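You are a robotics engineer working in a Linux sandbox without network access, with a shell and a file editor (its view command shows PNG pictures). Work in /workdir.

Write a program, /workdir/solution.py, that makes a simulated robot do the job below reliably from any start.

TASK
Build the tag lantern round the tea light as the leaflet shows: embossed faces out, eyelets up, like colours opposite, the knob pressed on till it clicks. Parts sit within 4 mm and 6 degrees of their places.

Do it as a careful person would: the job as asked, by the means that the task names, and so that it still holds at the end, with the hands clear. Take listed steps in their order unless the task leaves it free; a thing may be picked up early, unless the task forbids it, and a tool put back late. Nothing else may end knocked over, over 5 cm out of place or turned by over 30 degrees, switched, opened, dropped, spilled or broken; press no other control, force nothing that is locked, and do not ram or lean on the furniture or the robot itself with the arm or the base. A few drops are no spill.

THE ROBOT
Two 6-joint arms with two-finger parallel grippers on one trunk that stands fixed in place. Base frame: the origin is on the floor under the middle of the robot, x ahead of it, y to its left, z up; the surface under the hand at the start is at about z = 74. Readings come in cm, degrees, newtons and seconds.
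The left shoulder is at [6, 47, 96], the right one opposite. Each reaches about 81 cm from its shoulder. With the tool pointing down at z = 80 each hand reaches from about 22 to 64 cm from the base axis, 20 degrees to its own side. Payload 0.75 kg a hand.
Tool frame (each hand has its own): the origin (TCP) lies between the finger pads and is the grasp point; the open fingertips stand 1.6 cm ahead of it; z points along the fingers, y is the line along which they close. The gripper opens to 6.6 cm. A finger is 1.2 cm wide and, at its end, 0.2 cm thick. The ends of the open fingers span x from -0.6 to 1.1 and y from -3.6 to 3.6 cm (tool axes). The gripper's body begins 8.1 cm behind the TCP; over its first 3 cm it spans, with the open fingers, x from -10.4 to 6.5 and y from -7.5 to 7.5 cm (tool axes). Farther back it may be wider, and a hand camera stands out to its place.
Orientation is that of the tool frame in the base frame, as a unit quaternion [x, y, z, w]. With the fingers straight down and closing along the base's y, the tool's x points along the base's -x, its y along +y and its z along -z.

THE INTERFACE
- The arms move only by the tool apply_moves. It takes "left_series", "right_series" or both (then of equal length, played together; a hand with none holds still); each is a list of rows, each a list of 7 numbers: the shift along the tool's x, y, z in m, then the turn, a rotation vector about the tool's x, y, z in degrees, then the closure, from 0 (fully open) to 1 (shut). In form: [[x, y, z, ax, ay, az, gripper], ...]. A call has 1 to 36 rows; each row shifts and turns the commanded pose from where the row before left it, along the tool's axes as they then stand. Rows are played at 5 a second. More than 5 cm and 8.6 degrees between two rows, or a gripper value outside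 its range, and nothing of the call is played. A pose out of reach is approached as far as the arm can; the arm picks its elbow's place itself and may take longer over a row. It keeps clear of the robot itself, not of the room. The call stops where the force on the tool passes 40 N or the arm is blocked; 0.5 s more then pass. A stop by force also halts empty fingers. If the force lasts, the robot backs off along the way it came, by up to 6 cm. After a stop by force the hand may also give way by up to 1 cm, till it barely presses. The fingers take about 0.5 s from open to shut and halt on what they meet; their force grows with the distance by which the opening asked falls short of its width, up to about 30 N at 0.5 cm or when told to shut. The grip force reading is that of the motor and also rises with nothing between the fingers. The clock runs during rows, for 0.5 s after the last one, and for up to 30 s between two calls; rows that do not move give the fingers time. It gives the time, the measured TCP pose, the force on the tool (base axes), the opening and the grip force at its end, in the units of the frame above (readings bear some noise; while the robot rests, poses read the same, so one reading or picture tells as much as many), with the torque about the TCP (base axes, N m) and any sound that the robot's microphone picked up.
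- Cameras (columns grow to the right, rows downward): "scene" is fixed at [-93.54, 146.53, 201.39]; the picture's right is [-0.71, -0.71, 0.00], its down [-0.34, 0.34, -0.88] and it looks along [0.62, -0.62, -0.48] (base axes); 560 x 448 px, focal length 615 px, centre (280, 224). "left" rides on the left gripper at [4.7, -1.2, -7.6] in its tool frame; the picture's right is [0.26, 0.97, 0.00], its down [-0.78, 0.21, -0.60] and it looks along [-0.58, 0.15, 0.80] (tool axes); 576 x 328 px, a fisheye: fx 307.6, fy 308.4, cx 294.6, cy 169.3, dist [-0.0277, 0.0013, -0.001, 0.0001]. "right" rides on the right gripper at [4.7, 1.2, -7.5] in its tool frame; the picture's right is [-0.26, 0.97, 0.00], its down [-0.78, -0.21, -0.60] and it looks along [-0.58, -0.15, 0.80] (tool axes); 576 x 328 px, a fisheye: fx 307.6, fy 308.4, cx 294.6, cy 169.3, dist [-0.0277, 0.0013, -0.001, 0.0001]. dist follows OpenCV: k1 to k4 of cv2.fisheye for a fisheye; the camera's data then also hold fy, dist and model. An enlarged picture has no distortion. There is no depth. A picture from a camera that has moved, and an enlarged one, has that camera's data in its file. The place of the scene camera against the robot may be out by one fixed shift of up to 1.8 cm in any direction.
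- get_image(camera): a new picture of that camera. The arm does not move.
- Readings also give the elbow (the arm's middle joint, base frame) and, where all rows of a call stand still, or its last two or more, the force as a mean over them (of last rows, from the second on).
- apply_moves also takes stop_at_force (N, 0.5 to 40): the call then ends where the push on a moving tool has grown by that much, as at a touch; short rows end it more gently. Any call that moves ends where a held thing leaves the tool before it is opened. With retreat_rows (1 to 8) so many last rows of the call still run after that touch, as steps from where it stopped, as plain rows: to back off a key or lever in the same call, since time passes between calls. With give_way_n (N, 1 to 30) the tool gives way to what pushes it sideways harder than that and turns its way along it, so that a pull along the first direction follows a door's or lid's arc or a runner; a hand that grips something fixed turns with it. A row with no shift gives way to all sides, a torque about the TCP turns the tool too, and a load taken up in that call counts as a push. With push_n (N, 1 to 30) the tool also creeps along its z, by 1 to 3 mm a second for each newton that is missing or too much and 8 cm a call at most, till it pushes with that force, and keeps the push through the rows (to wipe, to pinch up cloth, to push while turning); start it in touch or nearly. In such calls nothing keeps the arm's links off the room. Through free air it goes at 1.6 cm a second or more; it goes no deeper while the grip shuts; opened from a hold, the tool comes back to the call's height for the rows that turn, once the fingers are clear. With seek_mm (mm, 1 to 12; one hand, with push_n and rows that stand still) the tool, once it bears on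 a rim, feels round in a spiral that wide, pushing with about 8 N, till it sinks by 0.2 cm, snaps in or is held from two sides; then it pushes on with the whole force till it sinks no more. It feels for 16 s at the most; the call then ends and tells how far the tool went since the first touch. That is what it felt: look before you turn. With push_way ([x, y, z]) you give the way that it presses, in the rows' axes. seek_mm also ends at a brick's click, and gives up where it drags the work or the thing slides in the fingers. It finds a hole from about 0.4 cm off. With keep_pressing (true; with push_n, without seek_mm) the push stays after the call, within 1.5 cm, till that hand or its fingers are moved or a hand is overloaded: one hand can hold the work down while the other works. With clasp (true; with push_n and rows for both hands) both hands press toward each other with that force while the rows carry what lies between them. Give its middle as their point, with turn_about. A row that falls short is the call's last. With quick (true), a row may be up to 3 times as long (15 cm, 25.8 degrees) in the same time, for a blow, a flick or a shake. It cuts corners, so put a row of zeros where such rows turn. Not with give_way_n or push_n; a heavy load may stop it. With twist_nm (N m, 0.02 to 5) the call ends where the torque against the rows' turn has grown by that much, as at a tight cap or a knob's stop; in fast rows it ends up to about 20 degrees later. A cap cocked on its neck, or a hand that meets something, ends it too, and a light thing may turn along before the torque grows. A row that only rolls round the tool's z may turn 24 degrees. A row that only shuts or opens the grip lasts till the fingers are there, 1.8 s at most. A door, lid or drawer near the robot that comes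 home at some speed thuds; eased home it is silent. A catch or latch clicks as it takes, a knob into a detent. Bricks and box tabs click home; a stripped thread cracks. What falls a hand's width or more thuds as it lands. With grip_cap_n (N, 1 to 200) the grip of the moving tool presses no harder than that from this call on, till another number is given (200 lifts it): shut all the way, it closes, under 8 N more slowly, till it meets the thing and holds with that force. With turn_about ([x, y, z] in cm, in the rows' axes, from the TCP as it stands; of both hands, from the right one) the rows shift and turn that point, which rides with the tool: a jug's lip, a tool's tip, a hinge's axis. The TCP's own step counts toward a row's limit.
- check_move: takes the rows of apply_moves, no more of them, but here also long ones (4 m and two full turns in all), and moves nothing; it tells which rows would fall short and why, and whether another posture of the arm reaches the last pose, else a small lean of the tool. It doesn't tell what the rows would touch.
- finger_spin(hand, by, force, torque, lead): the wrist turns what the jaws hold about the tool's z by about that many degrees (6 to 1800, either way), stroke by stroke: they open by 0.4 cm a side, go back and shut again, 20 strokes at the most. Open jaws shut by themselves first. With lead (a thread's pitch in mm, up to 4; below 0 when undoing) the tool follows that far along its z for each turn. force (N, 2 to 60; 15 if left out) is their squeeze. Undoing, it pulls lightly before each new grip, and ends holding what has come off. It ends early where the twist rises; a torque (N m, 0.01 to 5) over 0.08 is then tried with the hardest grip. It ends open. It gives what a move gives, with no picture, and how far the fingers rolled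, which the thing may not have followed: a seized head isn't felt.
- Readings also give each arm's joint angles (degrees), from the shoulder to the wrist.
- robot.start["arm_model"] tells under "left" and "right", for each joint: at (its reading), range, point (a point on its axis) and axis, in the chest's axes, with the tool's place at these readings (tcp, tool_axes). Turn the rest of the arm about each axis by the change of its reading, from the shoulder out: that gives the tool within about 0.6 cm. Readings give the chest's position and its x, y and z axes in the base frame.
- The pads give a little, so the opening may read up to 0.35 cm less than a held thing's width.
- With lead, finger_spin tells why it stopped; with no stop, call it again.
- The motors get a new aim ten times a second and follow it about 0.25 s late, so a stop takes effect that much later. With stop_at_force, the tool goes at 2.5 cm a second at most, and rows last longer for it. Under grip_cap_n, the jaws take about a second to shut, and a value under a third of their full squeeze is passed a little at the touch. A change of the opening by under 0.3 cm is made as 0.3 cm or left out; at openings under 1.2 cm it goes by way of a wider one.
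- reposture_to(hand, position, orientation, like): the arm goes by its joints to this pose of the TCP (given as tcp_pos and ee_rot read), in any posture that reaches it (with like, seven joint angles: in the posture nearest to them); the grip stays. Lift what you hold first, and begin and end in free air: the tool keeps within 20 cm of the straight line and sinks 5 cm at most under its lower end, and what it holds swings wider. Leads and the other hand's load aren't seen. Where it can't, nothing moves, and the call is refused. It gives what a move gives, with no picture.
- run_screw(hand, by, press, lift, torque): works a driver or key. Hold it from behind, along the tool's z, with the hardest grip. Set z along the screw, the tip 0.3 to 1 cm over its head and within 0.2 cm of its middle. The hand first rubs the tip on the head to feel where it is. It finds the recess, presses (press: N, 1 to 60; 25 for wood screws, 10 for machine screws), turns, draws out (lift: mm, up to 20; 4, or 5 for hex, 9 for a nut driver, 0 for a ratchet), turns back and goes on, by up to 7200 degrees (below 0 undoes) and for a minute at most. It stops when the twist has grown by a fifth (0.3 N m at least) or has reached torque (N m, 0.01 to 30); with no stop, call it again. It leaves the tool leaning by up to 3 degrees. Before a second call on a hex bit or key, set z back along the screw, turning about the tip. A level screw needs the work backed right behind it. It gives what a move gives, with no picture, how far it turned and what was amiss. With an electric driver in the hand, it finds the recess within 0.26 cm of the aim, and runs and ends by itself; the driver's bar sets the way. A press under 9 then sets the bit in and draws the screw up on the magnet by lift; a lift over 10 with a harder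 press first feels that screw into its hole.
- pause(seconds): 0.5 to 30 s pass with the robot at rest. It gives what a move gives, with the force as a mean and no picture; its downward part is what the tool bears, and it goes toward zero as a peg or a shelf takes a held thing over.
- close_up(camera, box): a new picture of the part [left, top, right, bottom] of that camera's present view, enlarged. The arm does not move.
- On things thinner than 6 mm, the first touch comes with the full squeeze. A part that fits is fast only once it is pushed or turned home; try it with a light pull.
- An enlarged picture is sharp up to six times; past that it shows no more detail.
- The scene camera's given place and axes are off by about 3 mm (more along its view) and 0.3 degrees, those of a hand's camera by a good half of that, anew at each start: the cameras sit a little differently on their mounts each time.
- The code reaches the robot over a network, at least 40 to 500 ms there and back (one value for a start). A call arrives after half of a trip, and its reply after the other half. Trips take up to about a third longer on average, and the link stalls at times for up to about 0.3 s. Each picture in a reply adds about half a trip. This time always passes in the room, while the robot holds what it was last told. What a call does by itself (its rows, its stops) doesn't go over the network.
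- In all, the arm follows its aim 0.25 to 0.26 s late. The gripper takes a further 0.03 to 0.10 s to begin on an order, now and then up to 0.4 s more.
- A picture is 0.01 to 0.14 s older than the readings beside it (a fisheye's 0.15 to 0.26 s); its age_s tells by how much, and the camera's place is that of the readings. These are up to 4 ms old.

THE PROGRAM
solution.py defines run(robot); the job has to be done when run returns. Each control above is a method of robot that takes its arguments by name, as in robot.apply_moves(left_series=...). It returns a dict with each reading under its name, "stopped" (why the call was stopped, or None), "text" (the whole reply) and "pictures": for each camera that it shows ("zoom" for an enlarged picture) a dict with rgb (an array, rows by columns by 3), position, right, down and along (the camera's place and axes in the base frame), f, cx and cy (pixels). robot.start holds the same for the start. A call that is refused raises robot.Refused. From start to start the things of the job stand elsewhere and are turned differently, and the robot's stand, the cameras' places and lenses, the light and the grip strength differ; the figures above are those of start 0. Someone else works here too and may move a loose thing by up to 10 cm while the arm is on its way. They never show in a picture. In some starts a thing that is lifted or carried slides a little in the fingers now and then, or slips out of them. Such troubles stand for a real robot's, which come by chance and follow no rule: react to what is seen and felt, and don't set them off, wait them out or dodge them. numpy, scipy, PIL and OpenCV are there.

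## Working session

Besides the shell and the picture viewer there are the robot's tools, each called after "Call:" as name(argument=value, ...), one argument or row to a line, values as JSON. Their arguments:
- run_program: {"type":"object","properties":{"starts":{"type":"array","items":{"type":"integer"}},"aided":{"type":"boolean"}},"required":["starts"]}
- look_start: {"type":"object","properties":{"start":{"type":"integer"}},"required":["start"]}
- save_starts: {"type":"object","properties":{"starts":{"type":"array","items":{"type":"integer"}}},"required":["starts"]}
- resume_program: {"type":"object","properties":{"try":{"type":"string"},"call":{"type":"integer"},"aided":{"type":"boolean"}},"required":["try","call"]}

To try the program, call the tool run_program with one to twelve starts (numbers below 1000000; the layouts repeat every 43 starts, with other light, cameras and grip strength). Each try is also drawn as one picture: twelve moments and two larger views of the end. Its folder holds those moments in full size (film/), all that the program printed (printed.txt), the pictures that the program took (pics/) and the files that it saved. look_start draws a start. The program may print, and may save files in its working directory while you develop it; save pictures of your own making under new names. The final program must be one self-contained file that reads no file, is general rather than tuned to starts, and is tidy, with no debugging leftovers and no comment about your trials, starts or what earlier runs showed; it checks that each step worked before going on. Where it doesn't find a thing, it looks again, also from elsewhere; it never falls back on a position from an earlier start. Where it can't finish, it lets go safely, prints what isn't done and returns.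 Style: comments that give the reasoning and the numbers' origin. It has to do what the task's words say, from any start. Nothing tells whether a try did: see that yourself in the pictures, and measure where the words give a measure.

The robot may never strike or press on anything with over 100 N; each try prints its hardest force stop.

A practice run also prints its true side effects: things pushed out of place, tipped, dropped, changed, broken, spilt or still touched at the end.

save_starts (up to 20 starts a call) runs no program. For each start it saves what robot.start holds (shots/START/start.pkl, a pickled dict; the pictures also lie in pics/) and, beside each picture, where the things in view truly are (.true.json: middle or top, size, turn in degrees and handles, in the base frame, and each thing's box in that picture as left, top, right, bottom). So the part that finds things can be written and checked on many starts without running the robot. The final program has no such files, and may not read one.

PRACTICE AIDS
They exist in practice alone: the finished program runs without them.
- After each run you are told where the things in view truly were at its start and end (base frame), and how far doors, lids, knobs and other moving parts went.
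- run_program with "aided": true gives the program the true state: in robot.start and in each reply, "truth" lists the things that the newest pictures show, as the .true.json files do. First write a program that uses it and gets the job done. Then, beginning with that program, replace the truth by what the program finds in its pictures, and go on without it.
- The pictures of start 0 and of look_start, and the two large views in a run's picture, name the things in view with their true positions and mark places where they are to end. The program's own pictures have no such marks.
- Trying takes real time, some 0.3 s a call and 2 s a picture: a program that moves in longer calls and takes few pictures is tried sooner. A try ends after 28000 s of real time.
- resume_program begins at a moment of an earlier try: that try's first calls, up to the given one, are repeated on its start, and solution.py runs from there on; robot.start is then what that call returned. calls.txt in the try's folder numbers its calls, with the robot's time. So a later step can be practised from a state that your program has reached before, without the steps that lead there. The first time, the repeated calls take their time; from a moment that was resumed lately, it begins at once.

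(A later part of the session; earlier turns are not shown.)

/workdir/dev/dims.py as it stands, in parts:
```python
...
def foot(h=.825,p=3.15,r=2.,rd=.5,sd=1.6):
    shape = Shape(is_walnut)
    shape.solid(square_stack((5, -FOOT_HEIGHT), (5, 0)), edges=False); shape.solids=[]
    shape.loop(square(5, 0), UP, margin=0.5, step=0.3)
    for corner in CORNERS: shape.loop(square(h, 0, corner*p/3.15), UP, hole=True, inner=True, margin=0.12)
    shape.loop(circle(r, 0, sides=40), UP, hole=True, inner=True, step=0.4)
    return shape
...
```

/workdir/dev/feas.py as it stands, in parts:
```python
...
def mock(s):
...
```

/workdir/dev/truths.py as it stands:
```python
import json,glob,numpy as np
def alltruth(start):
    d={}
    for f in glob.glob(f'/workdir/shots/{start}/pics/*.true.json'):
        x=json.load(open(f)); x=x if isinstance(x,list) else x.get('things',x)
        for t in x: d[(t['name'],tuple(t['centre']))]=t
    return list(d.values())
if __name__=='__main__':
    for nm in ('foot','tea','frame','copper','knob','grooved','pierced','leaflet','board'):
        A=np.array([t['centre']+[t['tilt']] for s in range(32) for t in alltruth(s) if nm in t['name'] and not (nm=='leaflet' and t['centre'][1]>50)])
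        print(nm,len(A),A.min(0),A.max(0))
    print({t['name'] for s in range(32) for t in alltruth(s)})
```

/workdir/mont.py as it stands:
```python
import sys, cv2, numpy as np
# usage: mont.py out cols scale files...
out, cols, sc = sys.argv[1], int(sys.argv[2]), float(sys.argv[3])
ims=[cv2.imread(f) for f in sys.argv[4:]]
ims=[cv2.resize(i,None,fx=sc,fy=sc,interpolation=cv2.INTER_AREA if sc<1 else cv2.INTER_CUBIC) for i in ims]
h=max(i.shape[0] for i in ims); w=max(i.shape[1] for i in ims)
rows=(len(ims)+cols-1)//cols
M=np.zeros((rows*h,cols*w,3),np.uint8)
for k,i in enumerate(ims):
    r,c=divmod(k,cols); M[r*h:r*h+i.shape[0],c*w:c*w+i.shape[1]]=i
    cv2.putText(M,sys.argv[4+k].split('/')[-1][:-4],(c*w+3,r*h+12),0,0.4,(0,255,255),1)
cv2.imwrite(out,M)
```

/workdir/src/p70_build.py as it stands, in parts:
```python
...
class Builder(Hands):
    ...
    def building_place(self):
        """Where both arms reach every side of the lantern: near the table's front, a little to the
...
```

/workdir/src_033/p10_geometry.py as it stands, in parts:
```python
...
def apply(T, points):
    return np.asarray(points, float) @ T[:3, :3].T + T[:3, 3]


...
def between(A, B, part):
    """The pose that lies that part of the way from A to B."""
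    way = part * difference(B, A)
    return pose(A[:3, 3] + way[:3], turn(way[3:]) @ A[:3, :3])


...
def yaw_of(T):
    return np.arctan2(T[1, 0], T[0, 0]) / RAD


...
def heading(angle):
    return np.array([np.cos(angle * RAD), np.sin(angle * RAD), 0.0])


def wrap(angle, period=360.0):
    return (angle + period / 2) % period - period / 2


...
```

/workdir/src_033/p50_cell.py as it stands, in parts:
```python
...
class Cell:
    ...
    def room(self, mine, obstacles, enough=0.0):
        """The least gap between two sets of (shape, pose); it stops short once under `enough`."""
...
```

```bash
cd /workdir && for s in 29 28; do echo "== $s"; awk '/plan right tag/{f=1} f{print} /plan left frame/{exit}' runs/035_start$s/log.txt | grep "measure\|lined\|dipped\|plan\|confirm" | sed -E 's/sup \[.*pads/pads/; s/ +/ /g; s/^ ?[0-9]+ [0-9]+s //; s/ tops.*//' | cut -c1-150 | head -34; done
```

```text
== 29
plan right tag pick lean 0 toward -127 x [ 0.07 -1. 0. ] seat lean 0 toward 95 x [-0.98 -0.22 -0. ] [34.47 -3.24 76.2 ] tilt 0 q [ 5. 33. 82. 2. 66. -
measure rel [0.19 0.19 1.72] [0.1 0.4 0.5] grooves [[-0.2, -3.31], [-0.14, 2.94]] pads [ 0.14 0.11 -0.11] [0. 0.2 0. ]
measure rel [-0.04 -0.1 0.09] [-0.2 0.3 -0. ] grooves [[0.04, -3.02], [0.04, 3.22]] pads [ 0.14 0.12 -0.11] [ 0.1 0.1 -0. ]
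lined up [[-0.3, -0.4], [-0.2, -0.4]] rel [-0.01 -0.06 0.14] [-0.2 -0.1 -0. ]
dipped rel [-0.05 -0.12 -0.44] [-0.1 0.3 -0.1] F [-1.5, -1.8, 0.5]
measure rel [ 0.04 -0.05 -6.53] [-0.2 -0.1 -0.2] grooves [[-0.02, -3.17], [-0.04, 3.25]] pads [ 0.14 0.12 -0.1 ] [0. 0.2 0. ]
confirm True [-0.04 0.06 -0.01] [ 0.1 -0. 0.3] [ 0.95 190. ] tag at [34.78 -3.39 81.59] yaw 101 tilt 0.1 | err [ 0.38 -0.09 -0.01] yaw 0 true tilt 90
plan right tag pick lean 0 toward -132 x [-0.06 1. -0. ] seat lean 0 toward 131 x [-0.98 -0.19 0. ] [36.03 -9.52 76.2 ] tilt 0 q [ 20. 25. 95. 2. 61. 
measure rel [-0.19 0.05 2.14] [ 0.5 0.2 -0.3] grooves [[0.18, 3.1], [0.22, -3.26]] pads [-0.02 0.04 0.09] [ 0. -0.1 0. ]
measure rel [0.06 0.14 0.5 ] [ 0.3 -0. -0.3] grooves [[-0.08, 3.02], [-0.04, -3.31]] pads [-0.02 0.05 0.09] [ 0.1 -0.3 -0.1]
lined up [[-0.1, 0.3], [0.1, 0.3]] rel [-0.03 0.06 0.2 ] [ 0.2 0.2 -0.2]
dipped rel [ 0.08 0.09 -0.62] [-0.5 -0.2 -0.2] F [-1.7, -0.7, 1.2]
measure rel [ 0.06 0.12 -6.77] [0. 0.3 0.5] grooves [[-0.07, 3.3], [-0.13, -3.54]] pads [-0.09 -0. 0.09] [-0.2 0.1 -0.1]
measure rel [0.33 0.21 1.28] [ 0.4 -0.2 -0.3] grooves [[-0.35, 2.92], [-0.32, -3.38]] pads [-0.03 0.04 0.12] [ 0. -0.1 -0.1]
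measure rel [0.21 0.15 0.02] [ 0. -0.3 -0.1] grooves [[-0.22, 2.99], [-0.21, -3.31]] pads [-0.03 0.04 0.11] [ 0.1 -0.3 -0.1]
lined up [[0.3, 0.1], [0.3, 0.1]] rel [-0.03 0.08 0.52] [0.4 0.3 0. ]
dipped rel [ 0.22 -0.04 -0.94] [-0.7 -1. 0.1] F [-4.3, -2.9, -1.1]
measure rel [ 0.02 0.05 -6.91] [ 0.3 0. -0. ] grooves [[-0.02, 3.25], [-0.02, -3.29]] pads [-0.02 0.05 0.11] [ 0.1 -0.2 -0.2]
confirm True [-0.09 0.17 -0.21] [0. 0.3 0.1] [ 0.94 72. ] tag at [35.93 -9.28 81.39] yaw -78 tilt 0.3 | err [ 0.33 0.12 -0.21] yaw 1 true tilt 90
plan right tag pick lean 0 toward -131 x [ 0.06 -1. 0. ] seat lean 0 toward 116 x [ 0.2 -0.98 -0. ] [32.05 -6.92 76.2 ] tilt 0 q [ 18. 36. 76. 2. 69. 
measure rel [ 0.15 -0.04 1.62] [ 0.4 0.4 -0.2] grooves [[-0.14, 3.16], [-0.12, -3.12]] pads [0.04 0.03 0.14] [ 0.1 -0.2 0.1]
measure rel [-0.25 -0. 0.43] [ 0.1 0.3 -0. ] grooves [[0.26, 3.14], [0.26, -3.15]] pads [0.04 0.04 0.09] [ 0.2 -0.2 0.1]
lined up [[-0.6, 0.7], [-0.6, 0.7]] rel [-0.09 0.04 0.22] [-0.1 0.3 0. ]
dipped rel [ 0.04 0.17 -0.8 ] [ 0.8 -0.6 0. ] F [-3.7, -3.9, 0.0]
measure rel [-0.03 0. -6.71] [0.2 0.6 0.4] grooves [[-0.0, 3.17], [-0.04, -3.13]] pads [0.01 0.05 0.1 ] [ 0.1 -0.1 -0.6]
confirm True [-0.06 -0.13 0.02] [-0.3 -0.3 0.3] [ 0.93 126. ] tag at [32.36 -6.69 81.62] yaw -169 tilt 0.4 | err [0.36 0.21 0.02] yaw 0 true tilt 90
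plan right tag pick lean 0 toward -133 x [-0.06 1. -0. ] seat lean 0 toward 143 x [ 0.19 -0.98 -0. ] [38.48 -5.6 76.2 ] tilt 0 q [ 5. 22. 100. 2. 59. 
measure rel [-0.03 0.33 1.44] [-0.4 -0.2 -0.2] grooves [[0.04, -3.46], [0.01, 2.83]] pads [-0.09 -0.01 0.53] [ 0. 0.3 -0.1]
measure rel [ 0.09 -0.01 0.44] [-0.2 -0.2 0. ] grooves [[-0.1, -3.13], [-0.09, 3.16]] pads [-0.08 -0.01 0.5 ] [ 0. 0.3 -0.1]
lined up [[-0.5, -0.3], [-0.6, -0.3]] rel [0.01 0.03 0.52] [ 0.2 -0.3 0. ]
dipped rel [-0.04 -0.14 -0.62] [-0.7 0.5 -0. ] F [-0.7, -1.1, 0.6]
measure rel [ 0.13 0. -6.94] [-0.2 -0.7 -0.4] grooves [[-0.03, -3.2], [-0.08, 3.14]] pads [-0.08 -0.02 0.45] [0.5 0.5 0.3]
confirm True [ 0.05 -0.01 -0.26] [-0.3 0. -0.4] [ 0.91 70. ] tag at [38.53 -5.82 81.34] yaw 11 tilt 0.3 | err [ 0.33 -0.02 -0.26] yaw 1 true tilt 90
plan left frame pick lean 29 toward -79 x [-0.28 0.83 -0.48] seat lean 15 toward 11 x [-0.95 -0.18 -0.26] [35.39 -6.45 87.2 ] tilt 0 q [ 15. 30. 114. 
== 28
plan right tag pick lean 0 toward 124 x [ 0.2 -0.98 -0. ] seat lean 0 toward 161 x [ 0.15 -0.99 -0. ] [31.37 -2.92 76.2 ] tilt 0 q [ 18. 39. 72. 2. 71
measure rel [-0.37 0.05 2.14] [ 0.3 0.3 -0.2] grooves [[0.37, 3.07], [0.39, -3.2]] pads [ 0.05 0.19 -0.18] [ 0.1 -0.3 0. ]
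measure rel [-0.14 0.04 0.17] [ 0. 0.4 -0. ] grooves [[0.14, 3.09], [0.15, -3.18]] pads [ 0.05 0.19 -0.2 ] [ 0.1 -0.3 0. ]
lined up [[-1.3, 0.9], [-1.2, 0.9]] rel [-0.19 0.01 0.57] [-0.3 0.6 -0. ]
dipped rel [-0.22 0.16 -0.08] [ 0.4 0.3 -0. ] F [-1.1, -3.4, 2.5]
measure rel [-0.29 0.18 1.62] [ 0.4 0.5 -0.1] grooves [[0.31, 2.94], [0.31, -3.34]] pads [ 0.05 0.19 -0.17] [ 0.1 -0.3 0.1]
measure rel [-0.01 0.06 0.32] [ 0.1 0. -0.1] grooves [[0.01, 3.07], [0.02, -3.2]] pads [ 0.06 0.2 -0.22] [ 0.1 -0.3 0. ]
lined up [[0.4, 0.8], [0.5, 0.8]] rel [-0.02 -0. 0.58] [-0.3 0.3 -0.1]
dipped rel [-0.11 0.11 -0.24] [ 0.4 0. -0.1] F [0.4, -0.3, 1.9]
dipped rel [-0.05 0.3 -1.11] [ 1.3 -0.5 -0.1] F [-2.2, -4.0, -0.4]
measure rel [ 0.09 -0.01 -6.35] [-0.3 -0.2 -0.2] grooves [[-0.05, 3.3], [-0.04, -3.3]] pads [ 0.04 0.17 -0.16] [-0.5 -0. 0.1]
measure rel [-0.26 -0. 1.26] [-0.2 0.5 -0.1] grooves [[0.27, 3.13], [0.28, -3.11]] pads [ 0.05 0.19 -0.16] [ 0.1 -0.2 0. ]
measure rel [-0.09 -0.02 0.42] [-0.3 0.2 -0.1] grooves [[0.1, 3.14], [0.1, -3.09]] pads [ 0.06 0.19 -0.21] [ 0.1 -0.3 0. ]
lined up [[0.0, 0.9], [0.1, 0.9]] rel [-0.03 0.04 0.36] [-0.2 0.1 -0.1]
dipped rel [-0.08 0.21 -0.36] [ 0.5 -0.1 -0.1] F [-0.3, 0.1, 1.2]
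dipped rel [-0. 0.34 -1.01] [ 1.2 -0.6 -0. ] F [-2.3, -4.2, -1.0]
measure rel [ 0.02 0.02 -6.62] [ 0.1 0.1 -1.4] grooves [[-0.08, 3.08], [0.06, -3.11]] pads [ 0.06 0.16 -0.17] [-0.6 0. 0.4]
confirm True [-0.04 -0.19 0.03] [-0.6 -0.7 0. ] [ 0.85 156. ] tag at [31.4 -2.51 81.63] yaw -172 tilt 0.9 | err [-0.1 0.89 0.03] yaw 0 true tilt 90
plan right tag pick lean 0 toward 130 x [-0.19 0.98 0. ] seat lean 0 toward 156 x [ 0.15 -0.99 -0. ] [37.54 -1.74 76.2 ] tilt 0 q [ 32. 33. 82. 2. 67.
plan right tag pick lean 1 toward -143 x [-0.19 0.98 -0.01] seat lean 0 toward 156 x [ 0.15 -0.99 -0. ] [37.54 -1.74 76.2 ] tilt 0 q [ 32. 28. 78. 2. 
plan right tag pick lean 1 toward -146 x [-0.19 0.98 -0.01] seat lean 0 toward 156 x [ 0.15 -0.99 -0. ] [37.54 -1.74 76.2 ] tilt 0 q [ 32. 27. 75. 2. 
plan right tag pick lean 2 toward -144 x [-0.19 0.98 -0.01] seat lean 0 toward 156 x [ 0.15 -0.99 -0. ] [37.54 -1.74 76.2 ] tilt 0 q [ 32. 26. 71. 2. 
plan right tag pick lean 2 toward -148 x [-0.19 0.98 -0.01] seat lean 0 toward 156 x [ 0.15 -0.99 -0. ] [37.54 -1.74 76.2 ] tilt 0 q [ 32. 25. 66. 2. 
plan right tag pick lean 2 toward -151 x [-0.19 0.98 -0.01] seat lean 0 toward 156 x [ 0.15 -0.99 -0. ] [37.54 -1.74 76.2 ] tilt 0 q [ 32. 25. 61. 2. 
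plan right tag pick lean 2 toward -159 x [-0.19 0.98 -0.01] seat lean 0 toward 156 x [ 0.15 -0.99 -0. ] [37.54 -1.74 76.2 ] tilt 0 q [ 32. 26. 53. 2. 
plan right tag pick lean 2 toward -165 x [-0.19 0.98 -0. ] seat lean 0 toward 156 x [ 0.15 -0.99 -0. ] [37.54 -1.74 76.2 ] tilt 0 q [ 32. 29. 44. 3. 1
plan right tag pick lean 2 toward -178 x [-0.19 0.98 0.01] seat lean 0 toward 156 x [ 0.15 -0.99 -0. ] [37.54 -1.74 76.2 ] tilt 0 q [ 32. 33. 30. 3. 1
```

```bash
cd /workdir && python3 - <<'E'
for s,a,b in ((29,414,428),(28,330,440)):
    L=[l.split() for l in open(f'runs/034_start{s}/calls.txt') if l[0].isdigit()]
    print(s,' '.join(f"{l[0]}:{l[3][:1]}{float(l[1])-float(p[1]):.1f}" for p,l in zip(L,L[1:]) if a<=int(l[0])<=b))
E
```

```text
29 414:a1.0 415:a1.0 416:a1.1 417:a1.0 418:a1.1 419:a1.1 420:a1.6 421:a1.6 422:a2.5 423:a3.2 424:c0.1 425:c0.2 426:a2.7 427:a5.9 428:a6.0
28 330:c0.3 331:c0.6 332:c0.4 333:a5.3 334:c0.3 335:c0.3 336:c0.6 337:c0.4 338:a1.7 339:a1.1 340:c0.2 341:c0.4 342:c0.6 343:c0.4 344:a1.7 345:a1.1 346:a1.7 347:a2.4 348:a2.9 349:c0.3 350:c0.3 351:c0.6 352:c0.3 353:a4.0 354:a1.5 355:a1.9 356:c0.2 357:c0.4 358:c0.6 359:c0.4 360:a7.1 361:a1.4 362:a7.8 363:c0.2 364:a1.9 365:c0.3 366:a1.5 367:a1.1 368:a1.2 369:a1.1 370:a1.3 371:a1.8 372:a1.1 373:a8.0 374:a2.4 375:a1.1 376:a8.4 377:a7.2 378:c0.2 379:c0.3 380:c0.6 381:c0.4 382:a2.5 383:a8.1 384:a5.5 385:a1.5 386:a1.2 387:a8.4 388:a8.0 389:c0.2 390:c0.3 391:c0.6 392:c0.3 393:a1.6 394:a1.2 395:c0.2 396:c0.4 397:a2.6 398:a6.6 399:a4.6 400:g0.3 401:c0.4 402:a5.2 403:a7.0 404:a1.3 405:a8.5 406:a7.9 407:a1.2 408:c0.2 409:c0.4 410:c0.6 411:c0.3 412:a2.6 413:a8.2 414:a7.9 415:a1.2 416:a1.5 417:a1.3 418:a8.6 419:a7.9 420:a1.2 421:c0.2 422:c0.4 423:c0.5 424:c0.4 425:a2.6 426:a8.1 427:a7.9 428:a1.1 429:a1.8 430:a1.1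 431:a8.5 432:a8.0 433:a1.1 434:c0.3 435:c0.3 436:c0.6 437:c0.3 438:a2.6 439:a8.1 440:a8.0
```

```bash
cd /workdir && P=runs/034_start28/pics; ls $P | grep png | awk -F_ '$1>=395 && $1<=470' | tr '\n' ' '
```

```text
395_zoom.png 396_zoom.png 397_zoom.png 401_zoom.png 402_zoom.png 403_zoom.png 404_zoom.png 408_zoom.png 410_zoom.png 425_zoom.png 426_zoom.png 427_zoom.png 428_zoom.png 437_zoom.png 438_zoom.png 439_zoom.png 440_zoom.png 443_zoom.png 444_zoom.png 448_left.png 449_zoom.png 457_zoom.png 458_zoom.png 459_zoom.png 460_zoom.png 
```

```bash
cd /workdir && P=runs/034_start28/pics; python mont.py j.png 4 0.55 $P/{408,410,425,426,427,428,437,438,439,440,443,444}*.png
```

```text
(no output)
```

View /workdir/j.png

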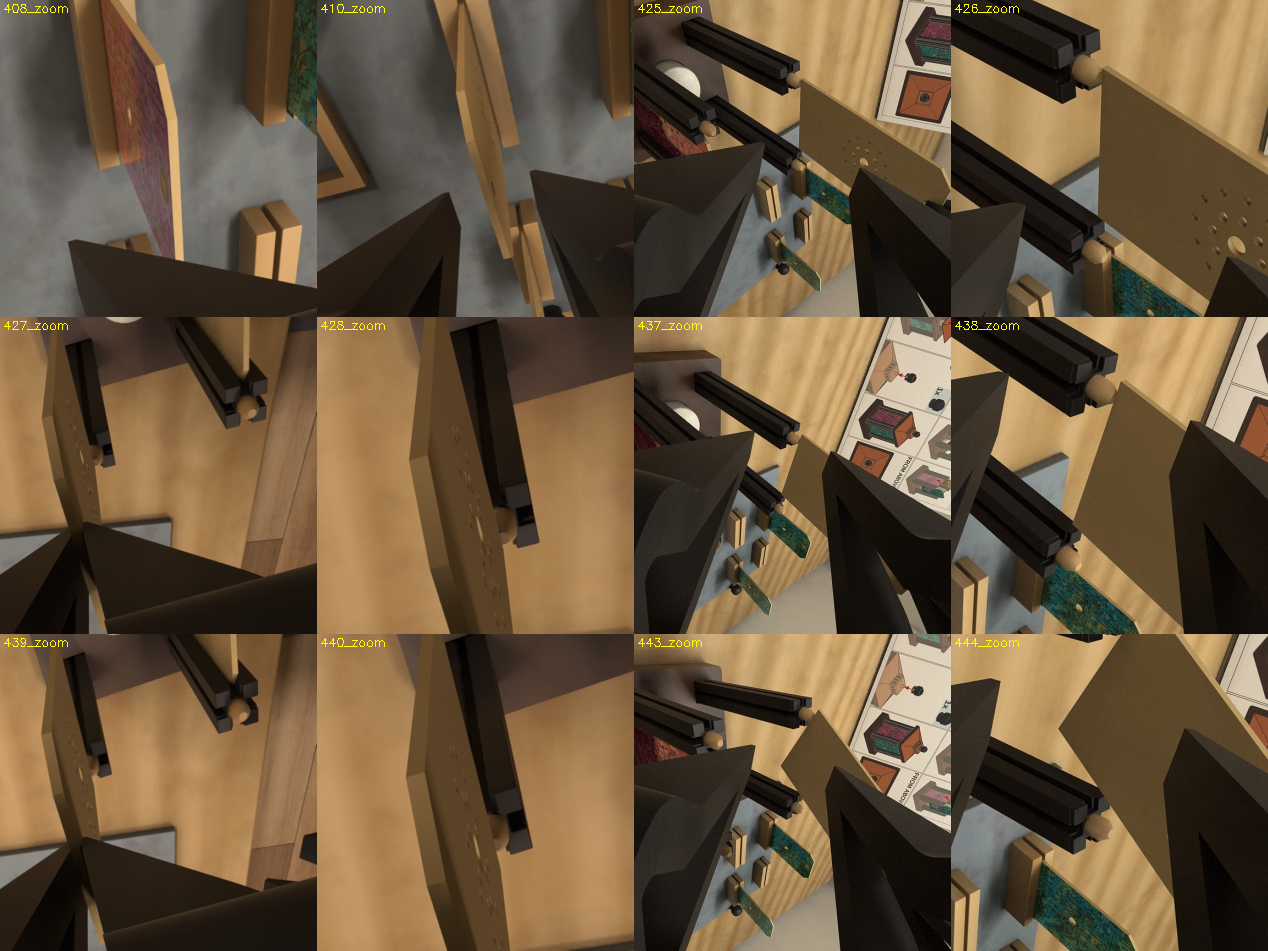

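```bash
cd /workdir/dev && cat > m4.py <<'E'
from feas import *
def far(c,T):
    return max(np.linalg.norm(apply(T,PITCH*heading(a)+(14.2+TAG_HEIGHT-2.3+1.6+20)*UP)-c.right.shoulder) for a in range(0,360,90))
for s in range(32):
    c=mock(s)
    if c is None: print(s,'-'); continue
    T=c.building_place(); th=c.things; c.things=[b for b in th if b not in (c.roof,c.tea_light,c.frame,c.knob)]; I=c.building_place()
    bl=[b.name for b in (c.roof,c.tea_light,c.frame,c.knob) if min(c.room([(FOOT,between(c.foot.T,I,p))],[(b.shape,b.world)],-9) for p in np.linspace(1,.1,10))<1]
    print(s,T[:2,3].round(),round(wrap(yaw_of(T),90)),'%.1f'%far(c,T),'|',I[:2,3].round(),round(wrap(yaw_of(I),90)),'%.1f'%far(c,I),*bl,'front %.0f'%c.table_front, c.right.shoulder.round(1) if s<3 else '')
E
python m4.py
```

```text
0 -
1 -
2 -
3 [35. -6.] 10 57.9 | [35. -6.] 10 57.9 front 26 
4 [35. -6.] 10 57.9 | [35. -6.] 10 57.9 front 25 
5 -
6 [35. -6.] 10 57.9 | [35. -6.] 10 57.9 front 25 
7 [35. -4.] 10 59.5 | [35. -6.] 10 57.9 roof front 20 
8 [35. -5.] 10 58.7 | [35. -6.] 10 57.9 roof front 27 
9 [35. -5.] 10 58.7 | [35. -6.] 10 57.9 roof front 26 
10 [35. -6.] 10 57.9 | [35. -6.] 10 57.9 front 26 
11 [35. -6.] 10 57.9 | [35. -6.] 10 57.9 front 26 
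12 [35. -6.] 10 58.0 | [35. -6.] 10 58.0 front 26 
13 [35. -6.] 10 57.9 | [35. -6.] 10 57.9 front 25 
14 [35. -6.] 10 57.9 | [35. -6.] 10 57.9 front 26 
15 [35. -6.] 10 58.0 | [35. -6.] 10 58.0 front 26 
16 [37. -6.] 10 59.0 | [37. -6.] 10 59.0 front 31 
17 -
18 [35. -6.] 10 57.9 | [35. -6.] 10 57.9 front 26 
19 -
20 -
21 [35. -6.] 10 57.9 | [35. -6.] 10 57.9 front 26 
22 [35. -6.] 10 57.9 | [35. -6.] 10 57.9 front 26 
23 [35. -5.] 10 58.7 | [35. -6.] 10 57.9 roof front 21 
24 -
25 [35. -6.] 10 57.9 | [35. -6.] 10 57.9 front 26 
26 [37. -6.] 10 59.2 | [37. -6.] 10 59.2 front 31 
27 [35. -1.] -5 62.2 | [35. -6.] 10 58.0 roof front 23 
28 [35. -2.] 10 61.0 | [35. -6.] 10 57.9 roof front 24 
29 -
30 [35. -6.] 10 57.9 | [35. -6.] 10 57.9 front 25 
31 [35. -6.] 10 57.9 | [35. -6.] 10 57.9 front 26 
```

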